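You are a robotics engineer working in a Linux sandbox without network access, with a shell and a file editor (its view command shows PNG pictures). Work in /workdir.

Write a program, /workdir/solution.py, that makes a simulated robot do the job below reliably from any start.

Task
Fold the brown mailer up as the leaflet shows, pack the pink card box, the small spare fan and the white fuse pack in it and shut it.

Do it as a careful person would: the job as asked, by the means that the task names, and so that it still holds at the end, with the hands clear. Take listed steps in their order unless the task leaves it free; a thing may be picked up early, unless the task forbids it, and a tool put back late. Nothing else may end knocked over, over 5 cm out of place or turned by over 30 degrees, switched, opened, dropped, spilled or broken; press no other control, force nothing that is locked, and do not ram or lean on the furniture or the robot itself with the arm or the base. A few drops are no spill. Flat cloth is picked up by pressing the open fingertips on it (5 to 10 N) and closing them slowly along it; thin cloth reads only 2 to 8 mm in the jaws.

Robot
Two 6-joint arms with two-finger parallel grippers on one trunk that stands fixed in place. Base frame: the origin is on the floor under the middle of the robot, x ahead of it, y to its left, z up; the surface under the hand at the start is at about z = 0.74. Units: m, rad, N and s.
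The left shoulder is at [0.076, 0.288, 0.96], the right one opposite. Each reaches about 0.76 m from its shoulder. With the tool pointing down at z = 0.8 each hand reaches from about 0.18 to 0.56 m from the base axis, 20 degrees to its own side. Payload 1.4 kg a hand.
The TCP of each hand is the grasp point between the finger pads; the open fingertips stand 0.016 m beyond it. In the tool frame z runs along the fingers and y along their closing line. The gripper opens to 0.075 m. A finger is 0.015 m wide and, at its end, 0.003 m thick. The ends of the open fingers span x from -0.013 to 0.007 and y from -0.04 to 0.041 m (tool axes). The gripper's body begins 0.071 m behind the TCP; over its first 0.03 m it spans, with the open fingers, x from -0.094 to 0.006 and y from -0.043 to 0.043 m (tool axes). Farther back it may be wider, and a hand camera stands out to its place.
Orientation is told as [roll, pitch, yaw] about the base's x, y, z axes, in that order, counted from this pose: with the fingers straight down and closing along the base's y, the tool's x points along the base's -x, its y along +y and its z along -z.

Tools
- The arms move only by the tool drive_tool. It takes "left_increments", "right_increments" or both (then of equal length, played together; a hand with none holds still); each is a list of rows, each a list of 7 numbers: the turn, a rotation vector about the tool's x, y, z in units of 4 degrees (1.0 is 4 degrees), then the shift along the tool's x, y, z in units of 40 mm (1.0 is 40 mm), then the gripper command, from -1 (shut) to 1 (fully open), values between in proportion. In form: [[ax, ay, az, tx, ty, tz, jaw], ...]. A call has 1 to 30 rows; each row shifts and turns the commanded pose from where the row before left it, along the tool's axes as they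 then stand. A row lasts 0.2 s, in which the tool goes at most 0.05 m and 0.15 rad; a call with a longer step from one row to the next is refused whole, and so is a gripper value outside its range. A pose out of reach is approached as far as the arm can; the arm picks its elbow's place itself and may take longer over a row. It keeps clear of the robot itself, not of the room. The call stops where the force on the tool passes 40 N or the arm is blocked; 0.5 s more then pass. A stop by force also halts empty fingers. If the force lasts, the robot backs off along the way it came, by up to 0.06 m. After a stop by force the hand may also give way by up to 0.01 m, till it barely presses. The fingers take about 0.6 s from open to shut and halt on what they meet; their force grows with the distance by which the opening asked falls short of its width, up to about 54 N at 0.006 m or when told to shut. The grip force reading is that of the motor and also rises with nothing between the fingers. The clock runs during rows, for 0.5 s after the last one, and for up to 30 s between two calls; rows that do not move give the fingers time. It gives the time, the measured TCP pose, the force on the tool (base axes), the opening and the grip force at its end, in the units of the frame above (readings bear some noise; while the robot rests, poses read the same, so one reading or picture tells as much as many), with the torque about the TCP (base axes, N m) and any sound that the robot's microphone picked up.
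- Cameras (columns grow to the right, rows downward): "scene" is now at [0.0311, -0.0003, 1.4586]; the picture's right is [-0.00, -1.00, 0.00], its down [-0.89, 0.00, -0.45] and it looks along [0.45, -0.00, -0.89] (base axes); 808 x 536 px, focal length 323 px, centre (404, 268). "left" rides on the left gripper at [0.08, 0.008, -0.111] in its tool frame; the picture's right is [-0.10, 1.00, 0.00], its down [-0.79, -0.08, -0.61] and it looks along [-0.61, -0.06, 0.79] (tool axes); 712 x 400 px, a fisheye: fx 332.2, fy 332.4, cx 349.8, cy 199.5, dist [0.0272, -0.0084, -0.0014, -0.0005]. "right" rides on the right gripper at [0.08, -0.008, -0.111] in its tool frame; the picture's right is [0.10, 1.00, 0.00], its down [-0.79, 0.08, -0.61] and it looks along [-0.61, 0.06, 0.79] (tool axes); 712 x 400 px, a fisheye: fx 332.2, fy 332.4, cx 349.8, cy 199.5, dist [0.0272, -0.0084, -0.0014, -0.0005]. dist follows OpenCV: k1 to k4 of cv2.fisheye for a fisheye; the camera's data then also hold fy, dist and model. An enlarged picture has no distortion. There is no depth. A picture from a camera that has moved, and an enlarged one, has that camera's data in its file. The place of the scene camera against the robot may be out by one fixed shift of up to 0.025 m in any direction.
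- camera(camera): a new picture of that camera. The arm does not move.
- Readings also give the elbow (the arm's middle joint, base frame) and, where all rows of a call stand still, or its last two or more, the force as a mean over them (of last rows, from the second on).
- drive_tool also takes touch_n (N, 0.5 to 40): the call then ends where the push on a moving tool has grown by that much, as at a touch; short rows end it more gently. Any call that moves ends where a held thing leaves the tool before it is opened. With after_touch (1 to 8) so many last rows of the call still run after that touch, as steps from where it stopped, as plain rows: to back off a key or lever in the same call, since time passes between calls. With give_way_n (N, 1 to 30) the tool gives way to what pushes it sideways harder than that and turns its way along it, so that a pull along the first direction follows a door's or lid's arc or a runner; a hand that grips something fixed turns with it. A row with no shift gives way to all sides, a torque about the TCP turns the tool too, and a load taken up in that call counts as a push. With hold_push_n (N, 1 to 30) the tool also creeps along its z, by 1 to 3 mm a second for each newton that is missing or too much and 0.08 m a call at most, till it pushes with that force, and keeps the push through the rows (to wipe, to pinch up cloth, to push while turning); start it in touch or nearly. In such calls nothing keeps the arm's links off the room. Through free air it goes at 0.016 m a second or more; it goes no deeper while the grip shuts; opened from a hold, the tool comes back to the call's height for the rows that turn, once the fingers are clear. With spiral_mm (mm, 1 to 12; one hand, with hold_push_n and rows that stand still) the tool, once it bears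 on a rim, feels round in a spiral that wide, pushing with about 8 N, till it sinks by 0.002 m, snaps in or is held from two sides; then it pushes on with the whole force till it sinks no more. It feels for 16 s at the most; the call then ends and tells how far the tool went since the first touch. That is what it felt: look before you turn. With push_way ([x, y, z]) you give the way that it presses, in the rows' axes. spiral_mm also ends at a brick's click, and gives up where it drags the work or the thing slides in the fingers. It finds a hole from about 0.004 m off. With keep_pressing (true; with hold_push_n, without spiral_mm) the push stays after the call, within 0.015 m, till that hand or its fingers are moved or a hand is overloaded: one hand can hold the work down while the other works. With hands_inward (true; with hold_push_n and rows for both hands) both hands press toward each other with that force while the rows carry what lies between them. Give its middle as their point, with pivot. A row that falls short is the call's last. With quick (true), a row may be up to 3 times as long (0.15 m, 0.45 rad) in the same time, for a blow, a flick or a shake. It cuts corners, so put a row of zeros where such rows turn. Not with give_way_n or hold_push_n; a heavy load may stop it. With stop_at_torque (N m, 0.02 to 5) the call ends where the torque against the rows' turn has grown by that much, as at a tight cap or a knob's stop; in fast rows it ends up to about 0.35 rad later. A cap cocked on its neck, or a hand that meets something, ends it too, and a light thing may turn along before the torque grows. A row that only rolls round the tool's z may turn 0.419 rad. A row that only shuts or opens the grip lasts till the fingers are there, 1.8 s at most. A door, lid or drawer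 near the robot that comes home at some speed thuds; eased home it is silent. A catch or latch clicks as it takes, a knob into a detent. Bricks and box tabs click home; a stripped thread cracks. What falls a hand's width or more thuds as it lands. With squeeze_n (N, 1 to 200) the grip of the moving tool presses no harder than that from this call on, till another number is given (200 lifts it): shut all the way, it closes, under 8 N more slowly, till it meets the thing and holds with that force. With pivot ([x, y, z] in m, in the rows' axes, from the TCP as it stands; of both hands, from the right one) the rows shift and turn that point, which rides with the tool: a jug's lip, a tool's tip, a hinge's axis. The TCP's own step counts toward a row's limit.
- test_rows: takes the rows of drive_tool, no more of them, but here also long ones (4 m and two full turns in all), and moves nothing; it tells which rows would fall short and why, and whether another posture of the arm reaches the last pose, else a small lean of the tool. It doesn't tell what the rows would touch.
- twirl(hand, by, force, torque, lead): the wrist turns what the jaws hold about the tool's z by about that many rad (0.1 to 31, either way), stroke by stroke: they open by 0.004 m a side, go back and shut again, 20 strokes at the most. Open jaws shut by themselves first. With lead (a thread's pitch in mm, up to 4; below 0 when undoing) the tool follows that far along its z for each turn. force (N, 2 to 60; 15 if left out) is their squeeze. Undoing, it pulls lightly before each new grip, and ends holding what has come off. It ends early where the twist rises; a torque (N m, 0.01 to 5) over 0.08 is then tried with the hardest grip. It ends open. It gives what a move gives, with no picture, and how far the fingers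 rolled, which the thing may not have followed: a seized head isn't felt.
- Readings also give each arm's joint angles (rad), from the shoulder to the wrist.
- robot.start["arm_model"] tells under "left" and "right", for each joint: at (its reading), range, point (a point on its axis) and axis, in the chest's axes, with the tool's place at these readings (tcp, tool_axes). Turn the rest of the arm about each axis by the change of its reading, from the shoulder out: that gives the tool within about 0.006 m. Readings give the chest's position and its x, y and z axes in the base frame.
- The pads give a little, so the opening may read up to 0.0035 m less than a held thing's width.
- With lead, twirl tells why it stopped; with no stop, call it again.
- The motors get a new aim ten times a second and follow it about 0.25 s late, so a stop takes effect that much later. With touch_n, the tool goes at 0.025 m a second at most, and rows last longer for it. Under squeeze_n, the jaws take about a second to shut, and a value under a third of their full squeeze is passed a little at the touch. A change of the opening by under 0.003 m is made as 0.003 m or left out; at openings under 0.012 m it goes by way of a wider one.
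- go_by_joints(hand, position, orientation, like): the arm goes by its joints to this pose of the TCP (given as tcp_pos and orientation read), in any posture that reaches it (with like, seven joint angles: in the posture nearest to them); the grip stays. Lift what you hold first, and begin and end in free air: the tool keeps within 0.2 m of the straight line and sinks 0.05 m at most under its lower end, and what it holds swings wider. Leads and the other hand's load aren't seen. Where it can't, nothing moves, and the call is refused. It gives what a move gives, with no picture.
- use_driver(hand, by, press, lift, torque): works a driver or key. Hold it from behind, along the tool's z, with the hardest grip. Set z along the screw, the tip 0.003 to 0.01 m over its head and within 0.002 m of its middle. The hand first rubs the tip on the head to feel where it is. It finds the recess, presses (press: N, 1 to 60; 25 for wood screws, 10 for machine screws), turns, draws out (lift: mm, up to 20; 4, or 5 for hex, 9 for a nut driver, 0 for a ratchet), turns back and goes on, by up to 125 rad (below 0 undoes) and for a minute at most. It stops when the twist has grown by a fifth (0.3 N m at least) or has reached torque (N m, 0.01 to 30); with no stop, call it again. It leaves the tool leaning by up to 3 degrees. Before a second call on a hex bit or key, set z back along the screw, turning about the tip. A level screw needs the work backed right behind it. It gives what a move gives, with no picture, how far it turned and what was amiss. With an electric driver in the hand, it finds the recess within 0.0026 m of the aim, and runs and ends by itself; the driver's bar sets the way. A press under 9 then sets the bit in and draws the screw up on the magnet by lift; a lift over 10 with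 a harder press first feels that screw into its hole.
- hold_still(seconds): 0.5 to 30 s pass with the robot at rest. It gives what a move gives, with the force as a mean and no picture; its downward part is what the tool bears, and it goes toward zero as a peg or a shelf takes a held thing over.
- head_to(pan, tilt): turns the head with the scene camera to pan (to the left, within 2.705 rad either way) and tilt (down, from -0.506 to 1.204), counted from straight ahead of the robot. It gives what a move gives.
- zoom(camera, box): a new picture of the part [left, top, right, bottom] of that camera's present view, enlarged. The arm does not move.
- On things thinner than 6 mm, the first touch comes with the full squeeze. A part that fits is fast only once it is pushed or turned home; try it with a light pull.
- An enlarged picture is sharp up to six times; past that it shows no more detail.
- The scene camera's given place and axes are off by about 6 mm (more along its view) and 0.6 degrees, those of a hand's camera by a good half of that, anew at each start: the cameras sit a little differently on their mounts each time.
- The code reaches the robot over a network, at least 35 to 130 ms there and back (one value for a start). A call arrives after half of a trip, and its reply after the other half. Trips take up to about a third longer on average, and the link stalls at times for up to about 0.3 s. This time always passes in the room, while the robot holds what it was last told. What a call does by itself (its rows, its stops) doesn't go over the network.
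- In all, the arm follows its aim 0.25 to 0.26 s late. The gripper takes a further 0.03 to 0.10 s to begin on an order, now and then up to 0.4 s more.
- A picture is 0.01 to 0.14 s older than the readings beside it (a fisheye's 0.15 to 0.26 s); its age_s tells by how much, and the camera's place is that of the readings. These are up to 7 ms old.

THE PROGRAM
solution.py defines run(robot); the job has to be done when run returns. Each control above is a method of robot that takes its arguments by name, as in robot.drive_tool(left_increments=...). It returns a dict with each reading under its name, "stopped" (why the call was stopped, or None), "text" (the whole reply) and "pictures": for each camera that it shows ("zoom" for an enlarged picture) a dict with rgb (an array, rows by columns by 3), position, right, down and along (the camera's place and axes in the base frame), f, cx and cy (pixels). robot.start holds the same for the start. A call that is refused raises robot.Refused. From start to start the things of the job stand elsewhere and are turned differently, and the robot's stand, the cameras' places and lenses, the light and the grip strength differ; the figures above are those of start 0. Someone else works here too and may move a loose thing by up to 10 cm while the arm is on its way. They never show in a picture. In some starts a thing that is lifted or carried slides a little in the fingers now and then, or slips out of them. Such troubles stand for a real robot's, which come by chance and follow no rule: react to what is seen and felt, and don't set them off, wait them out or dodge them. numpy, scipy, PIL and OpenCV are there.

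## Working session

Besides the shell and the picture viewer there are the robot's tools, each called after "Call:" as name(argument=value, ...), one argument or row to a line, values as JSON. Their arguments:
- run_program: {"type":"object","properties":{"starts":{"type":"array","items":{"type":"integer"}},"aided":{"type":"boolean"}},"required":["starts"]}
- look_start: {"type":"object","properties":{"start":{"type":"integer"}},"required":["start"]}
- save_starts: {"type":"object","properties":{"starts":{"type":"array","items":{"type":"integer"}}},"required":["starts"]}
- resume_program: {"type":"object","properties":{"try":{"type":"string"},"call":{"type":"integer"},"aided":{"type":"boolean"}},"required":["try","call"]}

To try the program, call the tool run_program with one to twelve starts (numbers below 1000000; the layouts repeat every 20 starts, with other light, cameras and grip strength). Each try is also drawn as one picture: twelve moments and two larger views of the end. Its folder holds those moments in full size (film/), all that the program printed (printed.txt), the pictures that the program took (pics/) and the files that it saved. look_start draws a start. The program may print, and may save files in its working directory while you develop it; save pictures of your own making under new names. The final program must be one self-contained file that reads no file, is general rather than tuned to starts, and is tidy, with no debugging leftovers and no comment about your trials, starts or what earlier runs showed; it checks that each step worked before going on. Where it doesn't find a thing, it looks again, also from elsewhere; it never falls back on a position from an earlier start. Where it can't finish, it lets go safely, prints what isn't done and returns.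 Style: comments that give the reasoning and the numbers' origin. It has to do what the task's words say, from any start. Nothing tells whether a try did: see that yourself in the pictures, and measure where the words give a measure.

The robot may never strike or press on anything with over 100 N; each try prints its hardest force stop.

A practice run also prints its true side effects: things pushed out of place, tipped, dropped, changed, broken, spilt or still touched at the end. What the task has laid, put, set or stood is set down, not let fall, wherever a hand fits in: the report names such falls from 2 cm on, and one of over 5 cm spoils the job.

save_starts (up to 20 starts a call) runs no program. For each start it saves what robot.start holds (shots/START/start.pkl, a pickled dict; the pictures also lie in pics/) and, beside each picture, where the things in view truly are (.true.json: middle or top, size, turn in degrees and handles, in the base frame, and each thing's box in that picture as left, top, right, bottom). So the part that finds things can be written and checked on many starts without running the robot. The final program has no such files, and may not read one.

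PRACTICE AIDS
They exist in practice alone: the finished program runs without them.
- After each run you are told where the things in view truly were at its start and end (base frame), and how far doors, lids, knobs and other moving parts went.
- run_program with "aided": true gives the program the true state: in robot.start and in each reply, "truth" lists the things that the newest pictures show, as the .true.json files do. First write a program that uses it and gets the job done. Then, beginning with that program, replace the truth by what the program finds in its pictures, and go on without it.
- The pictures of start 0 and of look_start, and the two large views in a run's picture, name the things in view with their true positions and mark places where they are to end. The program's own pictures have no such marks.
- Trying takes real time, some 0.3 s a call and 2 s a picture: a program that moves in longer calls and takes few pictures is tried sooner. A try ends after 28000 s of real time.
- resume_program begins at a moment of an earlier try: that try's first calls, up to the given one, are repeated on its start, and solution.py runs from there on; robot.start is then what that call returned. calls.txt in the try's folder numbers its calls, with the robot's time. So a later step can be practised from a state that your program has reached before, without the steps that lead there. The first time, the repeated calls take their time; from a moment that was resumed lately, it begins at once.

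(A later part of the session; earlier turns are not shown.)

```bash
cd /workdir && cat src/p1_kin.py src/p2_model.py
```

```text
"""Folds the brown mailer, packs the card box, the fan and the fuse pack in it and shuts it.

Lengths are in mm, forces in N and angles in degrees; only joint angles and rotation vectors are
in rad. The mailer's frame lies on the table under the middle of its base: u runs to the right as
seen from the front wall, v toward the lid.

Two facts shape nearly every step. The arms are soft and their readings are off by about 10 mm, so
they are first calibrated against the flat blank, and forces are set by commanding the deflection
that goes with them. And a crease springs back: held at an angle A it comes to rest near
0.65 (A - 11), so whatever has to stand upright by itself is first folded to 145 or more.
"""
import functools
import itertools
import re

import cv2
import numpy as np
from scipy.optimize import least_squares, nnls
from scipy.spatial.transform import Rotation

SIDE = {'left': 1, 'right': -1}
TABLE = 740.0


class Trouble(Exception):
    """A step did not go as it should. Whoever catches this lets go, looks and tries again."""


# ---------------------------------------------------------------------------------------- geometry

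rad = np.radians


def vec(*a):
    return np.array(a, float)


def sind(a):
    return np.sin(rad(a))


def cosd(a):
    return np.cos(rad(a))


def wrap(a, period=360):
    return (a + period/2) % period - period/2


def turn(v):
    return cv2.Rodrigues(np.asarray(v, float))[0]


def rotvec(R):
    return Rotation.from_matrix(R).as_rotvec()


def rx(a):
    return turn((rad(a), 0, 0))


def ry(a):
    return turn((0, rad(a), 0))


def rz(a):
    return turn((0, 0, rad(a)))


def axes(z, x=None, y=None):
    """A tool's orientation from the way its fingers point and, roughly, one more of its axes."""
    z = vec(*z)/np.linalg.norm(z)
    x = np.cross(y, z) if x is None else vec(*x)
    x -= z*(x @ z)
    x /= np.linalg.norm(x)
    return np.c_[x, np.cross(z, x), z]


def leaning(bearing, lean, roll=0):
    """A tool whose hand leans from the vertical toward that bearing; at roll 0 its camera is on that side."""
    return rz(bearing) @ ry(lean) @ np.diag([1., -1, -1]) @ rz(roll)


class Frame:
    def __init__(self, origin, R):
        self.origin, self.R = vec(*origin), R

    def point(self, p):
        return self.origin + np.asarray(p, float) @ self.R.T

    def local(self, p):
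        return (p - self.origin) @ self.R

    def nudged(self, by):
        return Frame(self.origin + by[:3], turn(by[3:]) @ self.R)

    def nudge_to(self, other):
        return np.r_[other.origin - self.origin, rotvec(other.R @ self.R.T)]

    def times(self, other):
        return Frame(self.point(other.origin), self.R @ other.R)

    def inverted(self):
        return Frame(-self.origin @ self.R, self.R.T)

    def mirrored(self, s):
        """Moves are written for the mailer's right side (s = 1); in this frame they serve the left one (-1) too."""
        return Frame(self.origin, self.R*(s, 1, 1))


def bearing_of(v):
    return np.degrees(np.arctan2(v[1], v[0]))


def on_table(x, y, yaw):
    return Frame((x, y, TABLE), rz(yaw))


def flat_pose(frame):
    return vec(*frame.origin[:2], bearing_of(frame.R[:, 0]))


WORLD = Frame((0, 0, 0), np.eye(3))
UP = vec(0, 0, 1)


# -------------------------------------------------------------------------------------- kinematics
# The robot's arm model in closed form: a turn about the vertical, three pitches, a yaw and a roll.

DOWN = np.diag([-1., 1, -1])
FLANGE = np.array([[0, 0, 1.], [0, 1, 0], [-1, 0, 0]])
WRIST = vec(44, 0, 166.3)  # from the wrist's centre to the TCP, in tool axes
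STRAIGHT = np.arctan2(60, 245)  # the elbow's angle when the arm is stretched out
# The joints' ranges; the elbow is kept 0.14 short of straight.
LIMITS = np.array([(-2.5831, 3.0194), (-1.5359, 2.0595), (0.38, 3.0543),
                   (-1.5359, 1.5359), (0.0349, 3.1067), (-2.0595, 2.0595)])


def shoulder(hand):
    return vec(60, 300*SIDE[hand], 960)


def chain(hand, q):
    """The TCP's place and axes, and for each joint a point on its axis and that axis."""
    s, a = SIDE[hand], np.degrees(q)
    base = rz(-s*a[0])
    upper, fore, link = (base @ ry(pitch) for pitch in np.cumsum(a[1:4]) - (0, 90, 90))
    knuckle = link @ rz(s*(a[4] - 90))
    R = knuckle @ rx(-s*a[5]) @ FLANGE
    P = np.cumsum([shoulder(hand), 20*base[:, 0], 264*upper[:, 2], fore @ (245, 0, 60), 74*link[:, 0], (0, 0, 0)], 0)
    return P[5] + R @ WRIST, R, P, np.array([-s*UP, *[base[:, 1]]*3, s*link[:, 2], -s*knuckle[:, 0]])


def forward(hand, q):
    return chain(hand, q)[:2]


def inverse(hand, p, R):
    """The joint angles for a TCP pose; beyond reach, those that stretch the arm toward it."""
    s, w = SIDE[hand], p - R @ WRIST - shoulder(hand)
    bearing = np.arctan2(w[1], w[0])
    M = turn(-bearing*UP) @ R @ FLANGE.T
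    pitch = (np.arctan2(-M[2, 0], M[0, 0]) + np.pi/2) % (2*np.pi) - np.pi/2
    yaw = np.arcsin(np.clip(M[1, 0], -1, 1))
    roll = (turn((0, pitch, 0)) @ turn(yaw*UP)).T @ M[:, 1]
    r, z = np.hypot(w[0], w[1]) - 20 - 74*np.cos(pitch), w[2] + 74*np.sin(pitch)
    upper, fore = 264, np.hypot(245, 60)
    bend = np.arccos(np.clip((r*r + z*z - upper**2 - fore**2)/(2*upper*fore), -1, 0.99))
    q2 = np.arctan2(r, z) - np.arctan2(fore*np.sin(bend), upper + fore*np.cos(bend))
    q3 = bend + STRAIGHT
    return vec(-s*bearing, q2, q3, pitch - q2 - q3 + np.pi/2, np.pi/2 + s*yaw, -s*np.arctan2(roll[2], roll[1]))


def margin(q):
    """How far (rad) the joints are from their limits. Of the reach that is left, 200 mm count as 1 rad."""
    return min((q - LIMITS[:, 0]).min(), (LIMITS[:, 1] - q).min(), 2.58*(0.9975 - np.cos((q[2] - STRAIGHT)/2)))


def within_limits(q):
    return np.clip(q, LIMITS[:, 0] + 0.01, LIMITS[:, 1] - 0.01)


def weight_load(hand, q):
    """The torque of the arm's weight on each joint, as a share of its usual size. The masses (kg) are estimates."""
    _, R, P, A = chain(hand, q)
    centres = np.vstack([(P[1:4] + P[2:5])/2, P[4] + R @ (0, 0, 10), P[4] + R @ (8, 0, 85)])
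    moments = np.cross(centres[None] - P[:, None], -9.81e-3*UP)*vec(1.4, 1.0, 0.45, 0.4, 0.75)[:, None]
    return np.triu(np.einsum('jkd,jd->jk', moments, A), -1).sum(1)/(1, 6, 5, 1.5, 0.5, 0.1)


# ------------------------------------------------------------------------------------------ shapes

class Plate:
    """A convex polygon with a thickness: a panel of the mailer, a thing to pack, a piece of furniture."""

    def __init__(self, polygon, thickness, spacing=4.0):
        xy = cv2.convexHull(np.array(polygon, 'f4'))[:, 0].astype(float)
        n, h, d = len(xy), thickness/2, np.roll(xy, -1, 0) - xy
        self.corners = np.vstack([np.c_[xy, np.full(n, w)] for w in (-h, h)])
        outward = np.c_[d[:, 1], -d[:, 0], np.zeros(n)]/np.linalg.norm(d, axis=1)[:, None]
        self.normals, self.offsets = np.vstack([outward, UP, -UP]), np.r_[(outward[:, :2]*xy).sum(1), h, h]
        edges = [(k + i, k + (i + 1) % n) for k in (0, n) for i in range(n)] + [(i, n + i) for i in range(n)]
        points, ways = [], []
        for a, b in self.corners[edges]:
            length = np.linalg.norm(b - a)
            count = int((length - 1)/spacing)
            points += [a + (b - a)*(k + 0.5)/count for k in range(count)]
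            ways += [(b - a)/length]*count
        self.points, self.ways = np.array(points), np.array(ways)

    def distance(self, frame, points):
        """From each point to the plate; a little too small off its corners."""
        return (frame.local(points) @ self.normals.T - self.offsets).max(1)

    def hit(self, frame, eye, points):
        """Whether the ray from the eye through each point meets the plate."""
        eye = frame.local(eye)
        slope = (frame.local(points) - eye) @ self.normals.T
        t = (self.offsets - self.normals @ eye)/np.where(abs(slope) < 1e-9, 1e-9, slope)
        return np.where(slope < 0, t, 0).max(1) < np.where(slope >= 0, t, np.inf).min(1)


def rectangle(length, width):
    return np.array([(-1, -1), (1, -1), (1, 1), (-1, 1)])*(length/2, width/2)


def prism(polygon, bottom, top):
    return Plate(polygon, top - bottom, 300), Frame((top + bottom)/2*UP, np.eye(3))


def block(x, y, z):
    return prism(list(itertools.product(x, y)), *z)


STAND = block((-200, 162), (-750, 750), (0, 890))  # the cabinet that carries the arms
CARD = 2.8


def mailer_panels():
    """Each panel's parent, a point on its crease, the crease's axis and its shape, as measured on the flat blank."""
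    def both(half):
        return half + [(-u, v) for u, v in half]

    panels = {}

    def add(name, parent, point, outline):
        axis = np.cross((*np.sign(point), 0), UP)
        panels[name] = (parent, vec(*point, 0), axis, Plate(outline, CARD))

    add('base', None, (0, 0), both([(88.2, -51.5), (88.2, 51.5)]))
    add('front', 'base', (0, -51.5), both([(86, -51.5), (86, -115)]))
    add('back', 'base', (0, 51.5), both([(86, 51.5), (86, 114.4)]))
    add('lid', 'back', (0, 114.4), both([(78, 114.4), (78, 214.1)]))
    add('tuck', 'lid', (0, 214.1), both([(73, 214.1)] + [(53 + 20*cosd(a), 250.5 + 20*sind(a))
                                                         for a in np.linspace(0, 90, 5)]))
    ear = [(85, 54.8), (129.7, 55.2), (133.2, 59), (133.2, 97), (109.5, 111.3), (85, 113)]
    wing = [(77, 117.5), (89, 119.3), (99.5, 124), (116, 139), (131.7, 160.5), (131.7, 190), (77, 208)]
    for end, s in (('R', 1), ('L', -1)):
        for name, parent, outline in (
                ('front_ear', 'front', [(u, -v) for u, v in ear]), ('back_ear', 'back', ear), ('wing', 'lid', wing),
                ('outer', 'base', [(88.2, -53.3), (151.3, -53.3), (151.3, 53.3), (88.2, 53.3)]),
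                ('top', 'outer' + end, [(151.3, -51), (158.1, -51), (158.1, 51), (151.3, 51)]),
                ('inner', 'top' + end, [(158.1, -49), (220.3, -46.3), (220.3, 46.3), (158.1, 49)])):
            add(name + end, parent, (s*outline[0][0], 0), [(s*u, v) for u, v in outline])
    return panels


PANELS = mailer_panels()


def panel_frames(angles):
    """For each panel, what takes a point of the flat blank (u, v, w off its mid-plane) to its folded place."""
    frames = {'base': Frame(CARD/2*UP, np.eye(3))}
    for name, (parent, point, axis, _) in list(PANELS.items())[1:]:
        R = turn(axis*rad(angles.get(name, 0)))
        frames[name] = frames[parent].times(Frame(point - R @ point, R))
    return frames


def panel(name, **angles):
    return panel_frames(angles)[name]


def mailer_solids(state):
    """state holds x, y, yaw and the angle of every crease that is not flat."""
    box = on_table(state['x'], state['y'], state['yaw'])
    return [(PANELS[name][3], box.times(frame)) for name, frame in panel_frames(state).items()]


class Item:
    """A thing to pack. The jaws span it along its x or y ('spans', as bearings of the camera's side).

    It comes down in the tray at the first 'u', clear of the walls and of the card box, and is then moved in
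    to the second, out of the way of the lid's wings (u = 76). The hand has its camera toward 'bearing' and
    one of the 'leans'; with these it clears the walls, the lid and the things already packed.
    """
    HEIGHT = 16

    def __init__(self, name, colour, size, spans, u, bearing, leans):
        self.name, self.colour, self.size, self.spans = name, colour, size, spans
        self.u, self.bearing, self.leans = u, bearing, leans
        self.plate = Plate(rectangle(*size), self.HEIGHT, 2.0)
        self.radius = np.hypot(*size)/2
        self.pose = None  # x, y and yaw, while it is known to lie on the table

    def width(self, span):
        return self.size[int(abs(wrap(span, 180)) < 45)]

    def solid(self, pose=None, lift=0):
        x, y, yaw = self.pose if pose is None else pose
        return self.plate, Frame((x, y, TABLE + self.HEIGHT/2 + lift), rz(yaw))

    def place(self, span, u, v=1):
        """Its own frame within the mailer's, as it is put in when the jaws span it that way."""
        return Frame((u, v, CARD), rz(self.bearing - span))


def things_to_pack():
    return [Item('pink card box', 'pink', (70, 45), (0, 180), (7, 7), -90, (27,)),
            Item('small spare fan', 'black', (50, 50), (0, 90, 180, 270), (-48, -39), 180, (-15, 0, 10)),
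            Item('white fuse pack', 'white', (55, 32), (90, 270), (56, 51), 0, (-15, 0, 10))]


def finger_points():
    """One finger in tool axes: a straight edge on the camera's side, a slanted one opposite."""
    profile = np.array([(-64, -94, 20), (-58, -94, 20), (-48, -73, 20), (-30, -54, 14),
                        (-11, -34, 8), (3, -19, 5.5), (16, -6, 3)]).T
    points = []
    for z in (16, 8, -1, -12, -25, -40, -52, -64):
        slanted, thick = (np.interp(z, profile[0], row) for row in profile[1:])
        points += [(x, y, z, 0) for x in np.linspace(slanted, 6.5, int(2 + (6.5 - slanted)/16)) for y in (0, thick)]
    return np.array(points)


FINGER = finger_points()


def arm_spheres(hand, q, gap):
    """Spheres (x, y, z, radius) round the fingers, palm, motor, camera, wrist, forearm and elbow."""
    p, R, P, A = chain(hand, q)
    s, finger = SIDE[hand], FINGER + (0, max(gap, 0)/2, 0, 0)
    tool = np.vstack([finger, finger*(1, -1, 1, 1),
                      [(x, y, -76, 14) for x in range(-80, 0, 18) for y in (-30, -10, 10, 30)],
                      [(-44, 0, z, 31) for z in (-105, -130, -155)],
                      [(x, s*(x + 20)/13, -118, r) for x, r in ((5, 8), (20, 8), (35, 8), (50, 8), (62, 8), (84, 20))]])
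    tool[:, :3] = tool[:, :3] @ R.T + p
    forearm = turn(A[1]*rad(13.8)) @ (P[3] - P[2])/252
    return np.vstack([tool, (*(P[4] + 55*s*A[4]), 42), (*P[4], 36), (*(0.6*P[3] + 0.4*P[4] + 40*s*A[4]), 36),
                      (*P[3], 45), [(*(P[3] - forearm*d), 42) for d in range(30, 241, 35)],
                      [(*p, 58) for p in np.linspace(P[1], P[2], 5)[2:]]])


def clearance(spheres, solids=(), other=None):
    gaps = [(plate.distance(frame, spheres[:, :3]) - spheres[:, 3]).min() for plate, frame in solids]
    if other is not None:
        apart = np.linalg.norm(spheres[:, None, :3] - other[:, :3], axis=2)
        gaps.append((apart - spheres[:, 3:] - other[:, 3]).min())
    return min(gaps)
```

```bash
cd /workdir && cat src/p3_see.py
```

```text
# ------------------------------------------------------------------------------------------ seeing

CELL = 3.0
MAP = np.stack(np.meshgrid(np.arange(-60, 1000, CELL), np.arange(-750, 750, CELL), TABLE, indexing='ij'), -1)[:, :, 0]


def told_camera(picture):
    R = Rotation.from_matrix(np.c_[picture['right'], picture['down'], picture['along']]).as_matrix()
    return Frame(1000*np.array(picture['position']), R)


class View:
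    """A picture with its camera.

    'warm', (R - B)/(R + B), hardly changes with light or shade: it is about -0.32 on the blue table,
    0.21 on the card and near 0 on whatever is grey or white. 'tone' is the same but goes to 0 on black.
    """

    def __init__(self, picture, camera):
        self.camera, self.dist = camera, picture.get('dist')
        self.focal = vec(picture['f'], picture.get('fy', picture['f']))
        self.centre = vec(picture['cx'], picture['cy']) - 0.5*(self.dist is None)
        R, G, B = cv2.split(cv2.GaussianBlur(picture['rgb'].astype('f4'), (0, 0), 0.8))
        self.rgb = picture['rgb']  #D
        self.size = vec(*R.shape[::-1])
        self.warm, green = (R - B)/(R + B + 10), (2*G - R - B)/(R + 2*G + B + 20)
        light = np.median((R + B)[self.warm < -0.24]) if (self.warm < -0.24).any() else 180
        self.tone = (R - B)/(np.maximum(R + B, 0.8*light) + 10)
        self.blue = (self.warm < -0.17) & (R + B > 0.3*light)
        self.card = (self.warm > 0.11) & (green > -0.04) & (R + B > 30)
        self.colours = dict(pink=(green < -0.05) & (self.warm > 0) & (R + B > 0.7*light),
                            white=(abs(self.warm) < 0.09) & (abs(green) < 0.035) & (R + B > 1.4*light),
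                            black=(R + B < 0.55*light) & (abs(self.tone) < 0.08))

    def project(self, points, camera=None):
        p = (camera or self.camera).local(points)
        if self.dist is None:
            return self.centre + self.focal*p[..., :2]/np.maximum(p[..., 2:], 1)
        r = np.hypot(p[..., 0], p[..., 1]) + 1e-9
        t = np.arctan2(r, p[..., 2])
        bent = t*np.polyval([*self.dist[::-1], 1], np.minimum(t, 1.3)**2)
        return self.centre + self.focal*p[..., :2]*(bent/r)[..., None]

    def sample(self, image, uv):
        uv = uv.astype('f4')
        return cv2.remap(image.astype('f4'), uv[..., 0], uv[..., 1], cv2.INTER_LINEAR)

    def from_above(self, image, height=0):
        """The image laid onto a level plane at that height over the table, on the grid MAP."""
        return self.sample(image, self.project(MAP + height*UP))

    def silhouette(self, solids):
        mask = np.zeros(self.warm.shape, 'u1')
        for plate, frame in solids:
            uv = self.project(frame.point(plate.corners)).clip(-4000, 4000)
            cv2.fillConvexPoly(mask, cv2.convexHull(np.round(16*uv).astype('i4')), 1, shift=4)
        return mask


def edge_points(solids):
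    return np.vstack([frame.point(plate.points) for plate, frame in solids])


def fit_outline(view, image, least, place, x, spread, reaches):
    """Least squares on the places where a model's outline meets the blue table.

    place(x) gives the solids and the camera; x is drawn toward its first value within spread. The
    image is above 'least' on the model. Each pass looks 'reach' pixels across the outline. Returns x,
    its information matrix, and which of the outline's points in the picture were found.
    """
    first = x = vec(*x)
    spread = vec(*spread)
    for reach_px in reaches:
        solids, camera = place(x)
        points, eye = edge_points(solids), camera.origin

        def hidden(at):
            return np.any([plate.hit(frame, eye, at) for plate, frame in solids], 0)

        # A point of an edge is on the outline if a ray just beside it misses every plate.
        side = np.cross(np.vstack([plate.ways @ frame.R.T for plate, frame in solids]), points - eye)
        side /= np.linalg.norm(side, axis=1)[:, None] + 1e-9
        side[hidden(points + 2*side)] *= -1
        uv = view.project(points, camera)
        use = ~hidden(points + 2*side) & ~hidden(points + 0.3*side) & ((uv > 4) & (uv < view.size - 5)).all(1)
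        if use.sum() < 8:
            return first, np.diag(spread**-2), np.zeros(1, bool)
        points, side, uv = points[use], side[use], uv[use]
        along = view.project(points + 1e-3*np.cross(points - eye, side), camera) - uv
        across = along[:, ::-1]*(1, -1)/np.linalg.norm(along, axis=1)[:, None]
        across *= np.sign((across*(view.project(points + side, camera) - uv)).sum(1))[:, None]
        steps = np.arange(-reach_px - 3, reach_px + 3.1, 0.5)
        line = view.sample(image, uv[:, None] + across[:, None]*steps[:, None])
        inside, outside, drop = line[:, :-10], line[:, 10:], line[:, 3:-7] - line[:, 7:-3]
        good = (inside > least) & (outside < -0.17) & (inside - outside > 0.14) & (drop > 0.05)
        i, k = np.arange(len(uv)), 1 + np.argmax((drop*good/(1 + 0.5*(steps[5:-5]/reach_px)**2))[:, 1:-1], 1)
        good, a, b, c = good[i, k], drop[i, k - 1], drop[i, k], drop[i, k + 1]
        found = steps[k + 5] + 0.5*np.clip(0.5*(a - c)/np.minimum(a - 2*b + c, -1e-6), -1, 1)
        J = np.zeros((len(uv), len(x)))
        for j, h in enumerate(np.diag(1e-3*spread)):
            moved, moved_camera = place(x + h)
            J[:, j] = ((view.project(edge_points(moved)[use], moved_camera) - uv)*across).sum(1)/h[j]
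        step = np.zeros(len(x))
        for scale in np.geomspace(reach_px, max(reach_px/4, 1.2), 8):
            # Points that disagree by more than the scale lose their weight.
            weight = good/(1 + ((found - J @ step)/scale)**2)**2/scale**2
            information = J.T @ (J*weight[:, None]) + np.diag(spread**-2)
            step = np.linalg.solve(information, J.T @ (weight*found) + (first - x)/spread**2)
        x = x + step
    return x, information, good & (abs(found - J @ step) < 1.5)


def fit_camera(view, state, spread):
    """Where the camera truly stood, from the outline of the mailer; spread is (mm, rad)."""
    solids = mailer_solids(state)
    x, information, found = fit_outline(view, view.warm, 0.08, lambda x: (solids, view.camera.nudged(x)),
                                        np.zeros(6), np.repeat(spread, 3), (24, 14, 8, 4, 3))
    return view.camera.nudged(x), information, found


def fit_mailer(view, state, spread):
    """The state that fits best, varying only what spread names, and how well each value is now known."""
    def full(x):
        return {**state, **dict(zip(spread, x))}

    x, information, found = fit_outline(view, view.warm, 0.08, lambda x: (mailer_solids(full(x)), view.camera),
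                                        [state.get(k, 0) for k in spread], spread.values(), (40, 22, 12, 7, 4, 3))
    return full(x), dict(zip(spread, np.diag(np.linalg.inv(information))**0.5)), found


def misfit(view, state, table):
    """The area (mm²) where the table shows though the mailer should be there, or card though it should not."""
    box = on_table(state['x'], state['y'], state['yaw'])
    pixel = view.camera.local(box.origin)[2]/view.focal[0]
    mask = view.silhouette(mailer_solids(state))
    outside = cv2.distanceTransform(1 - mask, cv2.DIST_L2, 3)*pixel
    inside = cv2.distanceTransform(mask, cv2.DIST_L2, 3)*pixel
    # The floor and the leaflet's drawings are brownish too, so stray card counts only against the table's top.
    top = view.silhouette([block((table.edge + 8, 900), (-450, 450), (TABLE - 1, TABLE))]) > view.silhouette([table.leaflet])
    wrong = view.blue & (inside > 3) | view.card & top & (outside > 3) & (outside < 80)
    return cv2.morphologyEx(wrong.astype('u1'), cv2.MORPH_OPEN, np.ones((3, 3), 'u1')).sum()*pixel**2


def stencil(polygons):
    """Convex polygons (x, y about the origin) drawn on MAP's grid, with the origin in the middle."""
    n = int(max(abs(p).max() for p in polygons)/CELL) + 6
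    image = np.zeros((2*n + 1, 2*n + 1), 'u1')
    for p in polygons:
        cv2.fillConvexPoly(image, cv2.convexHull(np.round(16*(n + p[:, ::-1]/CELL)).astype('i4')), 1, shift=4)
    return image.astype('f4')


def summed(image, kernel):
    return cv2.filter2D(image, -1, kernel, borderType=cv2.BORDER_CONSTANT)


def best_match(score, yaws, near=None, within=np.inf):
    """The pose (x, y, yaw) at which the map score(yaw) is highest, and its value there."""
    too_far = 0 if near is None else 1e6*(np.linalg.norm(MAP[..., :2] - near[:2], axis=2) > within)
    best = (None, -np.inf)
    for yaw in yaws:
        total = score(yaw) - too_far
        i = np.unravel_index(np.argmax(total), total.shape)
        if total[i] > best[1]:
            best = (vec(*MAP[i][:2], yaw), total[i])
    return best


def search_mailer(view, state, turned, within):
    """A rough pose near the given one, by matching the shadow that the mailer would throw from the camera."""
    image, eye, at = view.from_above(view.card*1. - view.blue), view.camera.origin, vec(state['x'], state['y'])

    def score(yaw):
        rays = [frame.point(plate.corners) - eye for plate, frame in mailer_solids({**state, 'yaw': yaw})]
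        kernel = stencil([(eye + r*(TABLE - eye[2])/r[:, 2:])[:, :2] - at for r in rays])
        return summed(image, kernel)/kernel.sum()

    (x, y, yaw), share = best_match(score, state['yaw'] + np.arange(-turned, turned + 1, 4), at, within)
    return {**state, 'x': x, 'y': y, 'yaw': wrap(yaw)}, share


def search_item(view, item, spheres, near=None, within=np.inf):
    """A rough pose of a thing, or None: a patch of its colour and size with blue or card round it.

    Parts of the arms are black and white too, so what their spheres hide is left out.
    """
    own, ground = view.from_above(view.colours[item.colour], 12), view.from_above(view.blue | view.card, 12)
    eye = view.camera.origin
    for *centre, radius in spheres[spheres[:, 2] < eye[2] - 60]:
        k = (TABLE + 12 - eye[2])/(centre[2] - eye[2])
        row, column = ((eye + k*(centre - eye) - MAP[0, 0])[:2]/CELL).astype(int).tolist()
        cv2.circle(own, (column, row), int(k*(radius + 4)/CELL), 0, -1)

    def score(yaw):
        inner, outer = (stencil([rectangle(*np.add(item.size, d)) @ rz(yaw)[:2, :2].T]) for d in (-4, 30))
        rim = outer - cv2.erode(outer, np.ones((5, 5), 'u1'))
        # Labels and the fan's hub cover up to half of the top, so that much of the colour is enough.
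        return np.minimum.reduce([np.minimum(summed(own, inner)/inner.sum()*4, 1),
                                  1 - summed(ground, inner)/inner.sum(), summed(ground, rim)/rim.sum()*1.2]) \
            + 0.2*summed(own - ground, inner)/inner.sum()

    pose, value = best_match(score, range(0, 180, 10), near, within)
    say('   search', item.colour, pose, round(value, 2))  #D
    return pose if value > 0.75 else None


def fit_item(view, item, pose, lift=0):
    """Its exact pose from its outline, or None if too little of that is found."""
    image = np.where(view.card, -0.3, view.tone)  # the card counts as table here
    pose, _, found = fit_outline(view, image, -0.1, lambda x: ([item.solid(x, lift)], view.camera),
                                 pose, (10, 10, 12), (20, 12, 7, 4, 3))
    say('   fit', item.colour, pose, round(found.mean(), 2))  #D
    return pose if found.mean() > 0.4 else None


class Table:
    """Its near edge (x), its ends (|y|), where its top is bare, and the leaflet that stands on it."""

    def __init__(self, view):
        x, y, square = MAP[:, 0, 0], MAP[0, :, 1], np.ones((5, 5), 'u1')
        self.bare = cv2.morphologyEx((view.from_above(view.blue) > 0.5).astype('u1'), cv2.MORPH_OPEN, square)
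        seen = self.bare.sum(0)*CELL > 60
        if seen.sum()*CELL < 400:
            raise Trouble('the table is not in sight')
        self.ends = {'right': -y[seen][0], 'left': y[seen][-1]}
        # The blank may cover the edge over a stretch, so the edge is where the blue begins soonest.
        begins = x[self.bare.argmax(0)[seen]] - CELL/2
        self.edge = np.median(begins[begins < np.percentile(begins, 15) + 10])
        paper = (view.from_above(view.colours['white']) > 0.5) & (x > self.edge + 280)[:, None] & (abs(y) < 450)
        # Where card meets table the colours mix to a thin white line, which the opening takes away.
        paper = cv2.morphologyEx(paper.astype('u1'), cv2.MORPH_OPEN, square[:3, :3])
        _, labels, stats, _ = cv2.connectedComponentsWithStats(cv2.morphologyEx(paper, cv2.MORPH_CLOSE, square))
        # Laid onto the table, the leaflet's picture begins at its foot and covers all that lies under it.
        wide = np.isin(labels, 1 + np.flatnonzero(stats[1:, cv2.CC_STAT_WIDTH]*CELL > 150))
        self.leaflet = prism(cv2.approxPolyDP(cv2.convexHull(MAP[wide][:, :2].astype('f4')), 4, True)[:, 0],
                             TABLE, 1100) if wide.any() else block((self.edge + 400, 1200), (-750, 750), (TABLE, 1100))

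    def solids(self):
        """A wall may stand close to either end."""
        walls = [block((-200, 1200), SIDE[hand]*vec(end + 20, 1200), (0, 2000)) for hand, end in self.ends.items()]
        return [STAND, block((self.edge, 1200), (-750, 750), (TABLE - 40, TABLE + 5)), self.leaflet, *walls]
```

```bash
cd /workdir && cat src/p4_motion.py
```

```text
# ------------------------------------------------------------------------------------------ moving

FRICTION_LAG = vec(5, 15, 10, 10, 9, 8)*1e-3  # how far (rad) each joint stays behind its command
STIFFNESS = vec(80, 80, 80, 10, 10, 10)  # N m per rad, from pressing on the table
BACKLASH = 0.0034  # the first joint has this much play (rad) that its reading does not show
SAG = vec(0, 3.5, 9, 8.5, 0, 0)*1e-3  # nor do the readings show how far (rad) the arm's weight bends the joints
NO_FORCE = np.zeros(3)


def tip_offset(finger, gap):
    """From the TCP to one fingertip (1 or -1, along the tool's y) or to the point between the tips (0)."""
    return vec(0, finger*(max(gap, 0)/2 + 1.5), 16)


class Arm:
    """Turns paths of the true fingertips, with the force that they are to exert, into rows for drive_tool."""

    def __init__(self, hand, start):
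        self.hand, self.gap, self.trail, self.unsure = hand, 75., [], False
        self.set_errors(*np.zeros((3, 6)))
        self.read(start)
        self.mount = Frame(*self.measured).inverted().times(told_camera(start['pictures'][hand]))
        self.restart(self.measured)

    def set_errors(self, offset, base, camera):
        """Each joint's offset, and how the arm's foot and its camera sit off their given places."""
        R = turn(base[3:])
        self.offset, self.camera_error = offset, camera
        self.base = Frame(shoulder(self.hand) + base[:3] - R @ shoulder(self.hand), R)

    def read(self, reply):
        R = Rotation.from_euler('xyz', reply[self.hand + '_orientation']).as_matrix() @ DOWN
        self.measured = (1000*np.array(reply[self.hand + '_tcp_pos']), R)
        self.opening = 1000*reply[self.hand + '_opening']
        self.grip = reply[self.hand + '_gripper_force']
        self.force = -np.array(reply[self.hand + '_force'])  #D

    def restart(self, sent):
        """Plan on from where the arm is, and from the pose that the robot now takes as its command."""
        self.sent, self.push = sent, NO_FORCE
        self.goal = self.actual()
        self.q = self.solve(*self.goal)
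        self.lag = inverse(self.hand, *self.sent) - inverse(self.hand, *self.measured)

    def joint_error(self, q):
        return self.offset + SAG*weight_load(self.hand, q)

    def solve(self, p, R):
        return inverse(self.hand, self.base.local(p), self.base.R.T @ R)

    def spare(self, p, R):
        """How far (rad) the joints' readings stay from their limits at a true pose of the TCP."""
        return margin(self.solve(p, R) - self.offset)

    def reach(self, tip, R):
        return self.spare(tip - 16*R[:, 2], R)

    def miss(self, p, R):
        """By how much (mm) the joints' limits keep the TCP from a pose."""
        q = within_limits(self.solve(p, R) - self.offset) + self.offset
        return np.linalg.norm(self.base.point(forward(self.hand, q)[0]) - p)

    def joints(self, measured=None):
        """The joint readings for a measured pose, less the play of the first joint."""
        q = inverse(self.hand, *(measured or self.measured))
        q[0] -= BACKLASH*np.clip((inverse(self.hand, *self.sent)[0] - q[0])/FRICTION_LAG[0], -1, 1)
        return q

    def actual(self, q=None):
        q = self.joints() if q is None else q
        p, R = forward(self.hand, q + self.joint_error(q))
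        return self.base.point(p), self.base.R @ R

    def camera(self, q):
        return Frame(*self.actual(q)).times(self.mount.nudged(self.camera_error))

    def tip(self, finger=0):
        p, R = self.actual()
        return p + R @ tip_offset(finger, self.opening)

    def spheres(self, step=None):
        p, R, gap = (*self.goal, self.gap) if step is None else step[:3]
        return arm_spheres(self.hand, inverse(self.hand, p, R), gap)

    def cabinet_room(self, step):
        """The robot judges by its commands, which are off by the arm's errors, and keeps 5 mm away by itself."""
        q = self.solve(*step[:2])
        commanded = arm_spheres(self.hand, q - self.joint_error(q), step[2])
        return min(clearance(self.spheres(step), [STAND]), clearance(commanded, [STAND]) - 5)

    def compliance(self, tip, R):
        """The matrix that turns a force on the fingertips into their give (mm)."""
        _, _, P, A = chain(self.hand, inverse(self.hand, tip - 16*R[:, 2], R))
        levers = np.cross(A, tip - P)
        return levers.T @ (levers/STIFFNESS[:, None])/1000

    def shortfall(self, way):
        """The force along a direction that would make up for what the tips lag behind their goal."""
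        p, R = self.goal
        tip = p + 16*R[:, 2]
        return (tip - self.tip()) @ way/(way @ self.compliance(tip, R) @ way)

    def plan(self, ways, frame):
        """A path of (TCP, axes, gap, force, finger), one entry for each row, through the waypoints.

        A waypoint may give: p (the tip's place) or by (its shift), R, gap (below 0 grips), F (the force
        to exert), f (which fingertip is meant), frame, step (mm a row) or n (rows), and joints (go
        there by the joints instead of straight). What it does not give stays as it is.
        """
        path, (p, R), gap, force, finger = [], self.goal, self.gap, self.push, 0
        for way in ways:
            at = way.get('frame', frame)
            mirror = round(np.linalg.det(at.R))
            finger = mirror*way['f'] if 'f' in way else finger
            tip = p + R @ tip_offset(finger, gap)
            to = at.point(way['p']) if 'p' in way else tip + at.R @ way.get('by', (0, 0, 0))
            to_R, to_gap = at.R @ way['R']*(1, mirror, 1) if 'R' in way else R, way.get('gap', gap)
            to_force = at.R @ way['F'] if 'F' in way else force
            if way.get('joints'):
                q = inverse(self.hand, p, R)
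                change = inverse(self.hand, to - to_R @ tip_offset(finger, to_gap), to_R) - q
                # No row then shifts by over 36 mm or turns by over 0.12 rad, well within the robot's limits.
                n = int(max(abs(change) @ (600, 600, 520, 290, 200, 90)/45, abs(change).sum()/0.2)) + 1
                while True:
                    poses = [forward(self.hand, q + change*k/n) for k in range(n + 1)]
                    if all(np.linalg.norm(a[0] - b[0]) < 36 and np.linalg.norm(rotvec(a[1].T @ b[1])) < 0.11
                           for a, b in zip(poses, poses[1:])):
                        break
                    n += 1 + n//5
                path += [(*pose, to_gap, to_force, finger) for pose in poses[1:]]
            else:
                spin = rotvec(R.T @ to_R)
                n = way.get('n', max(np.linalg.norm(to - tip)/way.get('step', 20), np.linalg.norm(spin)/0.09, 1))
                # The soft wrist turns by about 0.025 rad for each newton, so forces are built up in steps too.
                n = int(np.ceil(max(n, np.linalg.norm(to_force - force)/2.5) - 1e-6))
                for k in np.arange(1, n + 1)/n:
                    Rk, gap_k = R @ turn(spin*k), gap + (to_gap - gap)*k if finger else to_gap
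                    path.append((tip + (to - tip)*k - Rk @ tip_offset(finger, gap_k), Rk, gap_k,
                                 force + (to_force - force)*k, finger))
            p, R, gap, force = path[-1][:4]
        return path

    def rows(self, path):
        """Each command leads the wanted joint angles by their friction lag and by their give under the force."""
        rows, self.trail = [], []
        for p, R, gap, force, finger in path:
            q = self.solve(p, R)
            _, _, P, A = chain(self.hand, q)
            give = np.cross(A, p + R @ tip_offset(finger, gap) - P) @ force/1000/STIFFNESS
            self.lag = np.clip(self.lag + 2*(q + give - self.q), -FRICTION_LAG, FRICTION_LAG)
            self.q = q + give
            p0, R0 = self.sent
            p1, R1 = forward(self.hand, within_limits(q - self.joint_error(q) + self.lag + give))
            spin, shift = rotvec(R0.T @ R1), R0.T @ (p1 - p0)
            # A row beyond 50 mm or 0.15 rad would be refused; the next row makes up for what is cut off.
            cut = max(1, np.linalg.norm(shift)/49, np.linalg.norm(spin)/0.148)
            rows.append([*np.degrees(spin/cut)/4, *shift/cut/40, np.clip(gap/37.5 - 1, -1, 1)])
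            self.sent = (p0 + R0 @ shift/cut, R0 @ turn(spin/cut))
            self.trail.append(self.sent)
            self.goal, self.gap, self.push = (p, R), gap, force
        return np.array(rows).tolist()


def other_hand(hand):
    return 'left' if hand == 'right' else 'right'


class Body:
    """Both arms, and what they have to keep clear of."""

    def __init__(self, robot):
        self.robot, self.sounds = robot, []
        self.arms = {hand: Arm(hand, robot.start) for hand in SIDE}
        self.table, self.mailer, self.items, self.carried = None, None, things_to_pack(), None

    def obstacles(self, but=None):
        things = [item.solid() for item in self.items if item.pose is not None and item is not but]
        return self.table.solids() + things + (mailer_solids(self.mailer) if self.mailer else [])

    def parked(self, hand):
        """Out of the scene camera's view of the table. The hand reaches 60 mm farther out than its tips."""
        return dict(p=vec(215, SIDE[hand]*np.clip(self.table.ends[hand] - 80, 380, 470), 950), R=DOWN, frame=WORLD)

    def note(self, reply):
        for arm in self.arms.values():
            arm.read(reply)
        self.sounds += re.findall(r'heard: (.*)', reply['text'])
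        return reply

    def wait(self, seconds):
        self.note(self.robot.hold_still(seconds=seconds))

    def move(self, frame, options=None, **ways):
        """Takes one hand or both through their waypoints (see Arm.plan); options go to drive_tool."""
        paths = {hand: self.arms[hand].plan(way, frame) for hand, way in ways.items()}
        count = max(map(len, paths.values()))
        for hand, path in paths.items():
            path += [path[-1]]*(count - len(path))
            if max(self.arms[hand].miss(*step[:2]) for step in path) > 12:
                raise Trouble(f'a place is beyond the reach of the {hand} arm')
        self.check(paths)  #D
        standing = {hand: [(*arm.goal, arm.gap, arm.push, 0)]*count for hand, arm in self.arms.items()}
        done = 0
        while done < count:
            reply = self.drive({hand: path[done:done + 30] for hand, path in paths.items()}, options)
            if 'out of reach' in reply['text']:
                # The call has ended at that row, with the command somewhat short of it. Parking sets it anew.
                row = int(re.search(r'out of reach.*?row (\d+)', reply['text'])[1])
                for arm in map(self.arms.get, paths):
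                    arm.restart(arm.trail[row - 1])
                    arm.unsure = True
                raise Trouble('an arm came too near the robot itself')
            if not reply['stopped']:
                done += 30
                continue
            for arm in self.arms.values():
                arm.restart(arm.measured)  # this is what a stop makes of both arms' commands
            if 'left the tool' not in reply['stopped'] or self.carried:
                raise Trouble(reply['stopped'].split(';')[0])
            # Card that bends in the jaws can pass for lost. The forces are built up again and the move goes on;
            # a true loss shows at the next look.
            done += int(re.search(r'row (\d+)', reply['stopped'])[1]) - 1
            steps = {hand: path[max(done - 1, 0)] for hand, path in {**standing, **paths}.items()}
            self.drive({hand: [(p, R, gap, force*k, finger) for k in np.linspace(0, 1, 7)]
                        for hand, (p, R, gap, force, finger) in steps.items()})

    def drive(self, paths, options=None):
        rows = {hand + '_increments': self.arms[hand].rows(path) for hand, path in paths.items()}
        return self.note(self.robot.drive_tool(**rows, **(options or {})))

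    def route(self, hand, frame, goal, enough=25):
        """Waypoints to a goal through free air: the simplest of many routes that keeps clear, or else the clearest."""
        arm, solids, other = self.arms[hand], self.obstacles(), self.arms[other_hand(hand)].spheres()
        goal = {'gap': arm.gap, 'frame': frame, **goal, 'F': NO_FORCE, 'joints': True}
        (p, R0), (q, R1, *_) = arm.goal, arm.plan([dict(goal, joints=False, n=1)], frame)[-1]
        tight = min(arm.spare(p, R0), 0.03) - 0.015

        def room(step):
            return clearance(arm.spheres(step), solids, other) if arm.spare(*step[:2]) > tight else -1000

        def via(tcp, R):
            return dict(goal, p=tcp + R @ tip_offset(0, 0), R=R, f=0, frame=WORLD)

        def routes():
            yield []
            aside = vec(-30, 70*SIDE[hand], 40)
            for d0, d1 in [(60*UP, 60*UP), (-60*R0[:, 2], -60*R1[:, 2]), (aside, aside), (130*UP, 130*UP)]:
                yield from ([via(q + d1, R1)], [via(p + d0, R0)], [via(p + d0, R0), via(q + d1, R1)])
            yield [dict(goal, **self.parked(hand))]
            for d0, d1 in np.random.default_rng(0).normal((-20, 40*SIDE[hand], 60), 55, (25, 2, 3)):
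                yield from ([via(p + d0, R0), via(q + d1, R1)], [via(p + d0, R0), dict(goal, **self.parked(hand))])

        # Next to the start and the goal a route cannot be clearer than they are themselves.
        enough = min(enough, clearance(arm.spheres(), solids, other) - 2, room((q, R1, goal['gap'])) - 2)
        best = (-np.inf, None)
        for vias in routes():
            if all(arm.reach(way['p'], way['R']) > 0.05 for way in vias):
                least = np.inf
                for step in arm.plan(vias + [goal], frame):
                    least = min(least, room(step))
                    if least <= best[0]:
                        break
                best = max(best, (least, vias), key=lambda route: route[0])
                if best[0] >= enough:
                    break
        if best[0] < min(enough, 12): say('   CLOSE', hand, round(best[0]), round(enough), len(best[1]))  #D
        if best[0] < min(enough - 6, 3) or enough < -500:
            raise Trouble(f'the {hand} arm finds no free way')
        return best[1] + [goal]

    def travel(self, hand, frame, goal):
        self.move(frame, **{hand: self.route(hand, frame, goal)})

    def park(self, *hands):
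        for hand in hands or SIDE:
            arm = self.arms[hand]
            if np.linalg.norm(arm.goal[0] + 16*arm.goal[1][:, 2] - self.parked(hand)['p']) > 15:
                self.travel(hand, WORLD, self.parked(hand))
            # In free air an arm comes to rest within 12 mm of its command, so more means that it is not as thought.
            if arm.unsure or np.linalg.norm(arm.measured[0] - arm.sent[0]) > 20:
                say('   RESYNC', hand, arm.measured[0] - arm.sent[0])  #D
                angles = Rotation.from_matrix(arm.sent[1] @ DOWN).as_euler('xyz')
                self.note(self.robot.go_by_joints(hand=hand, position=(arm.sent[0]/1000).tolist(),
                                                  orientation=angles.tolist()))
                arm.unsure = False
```

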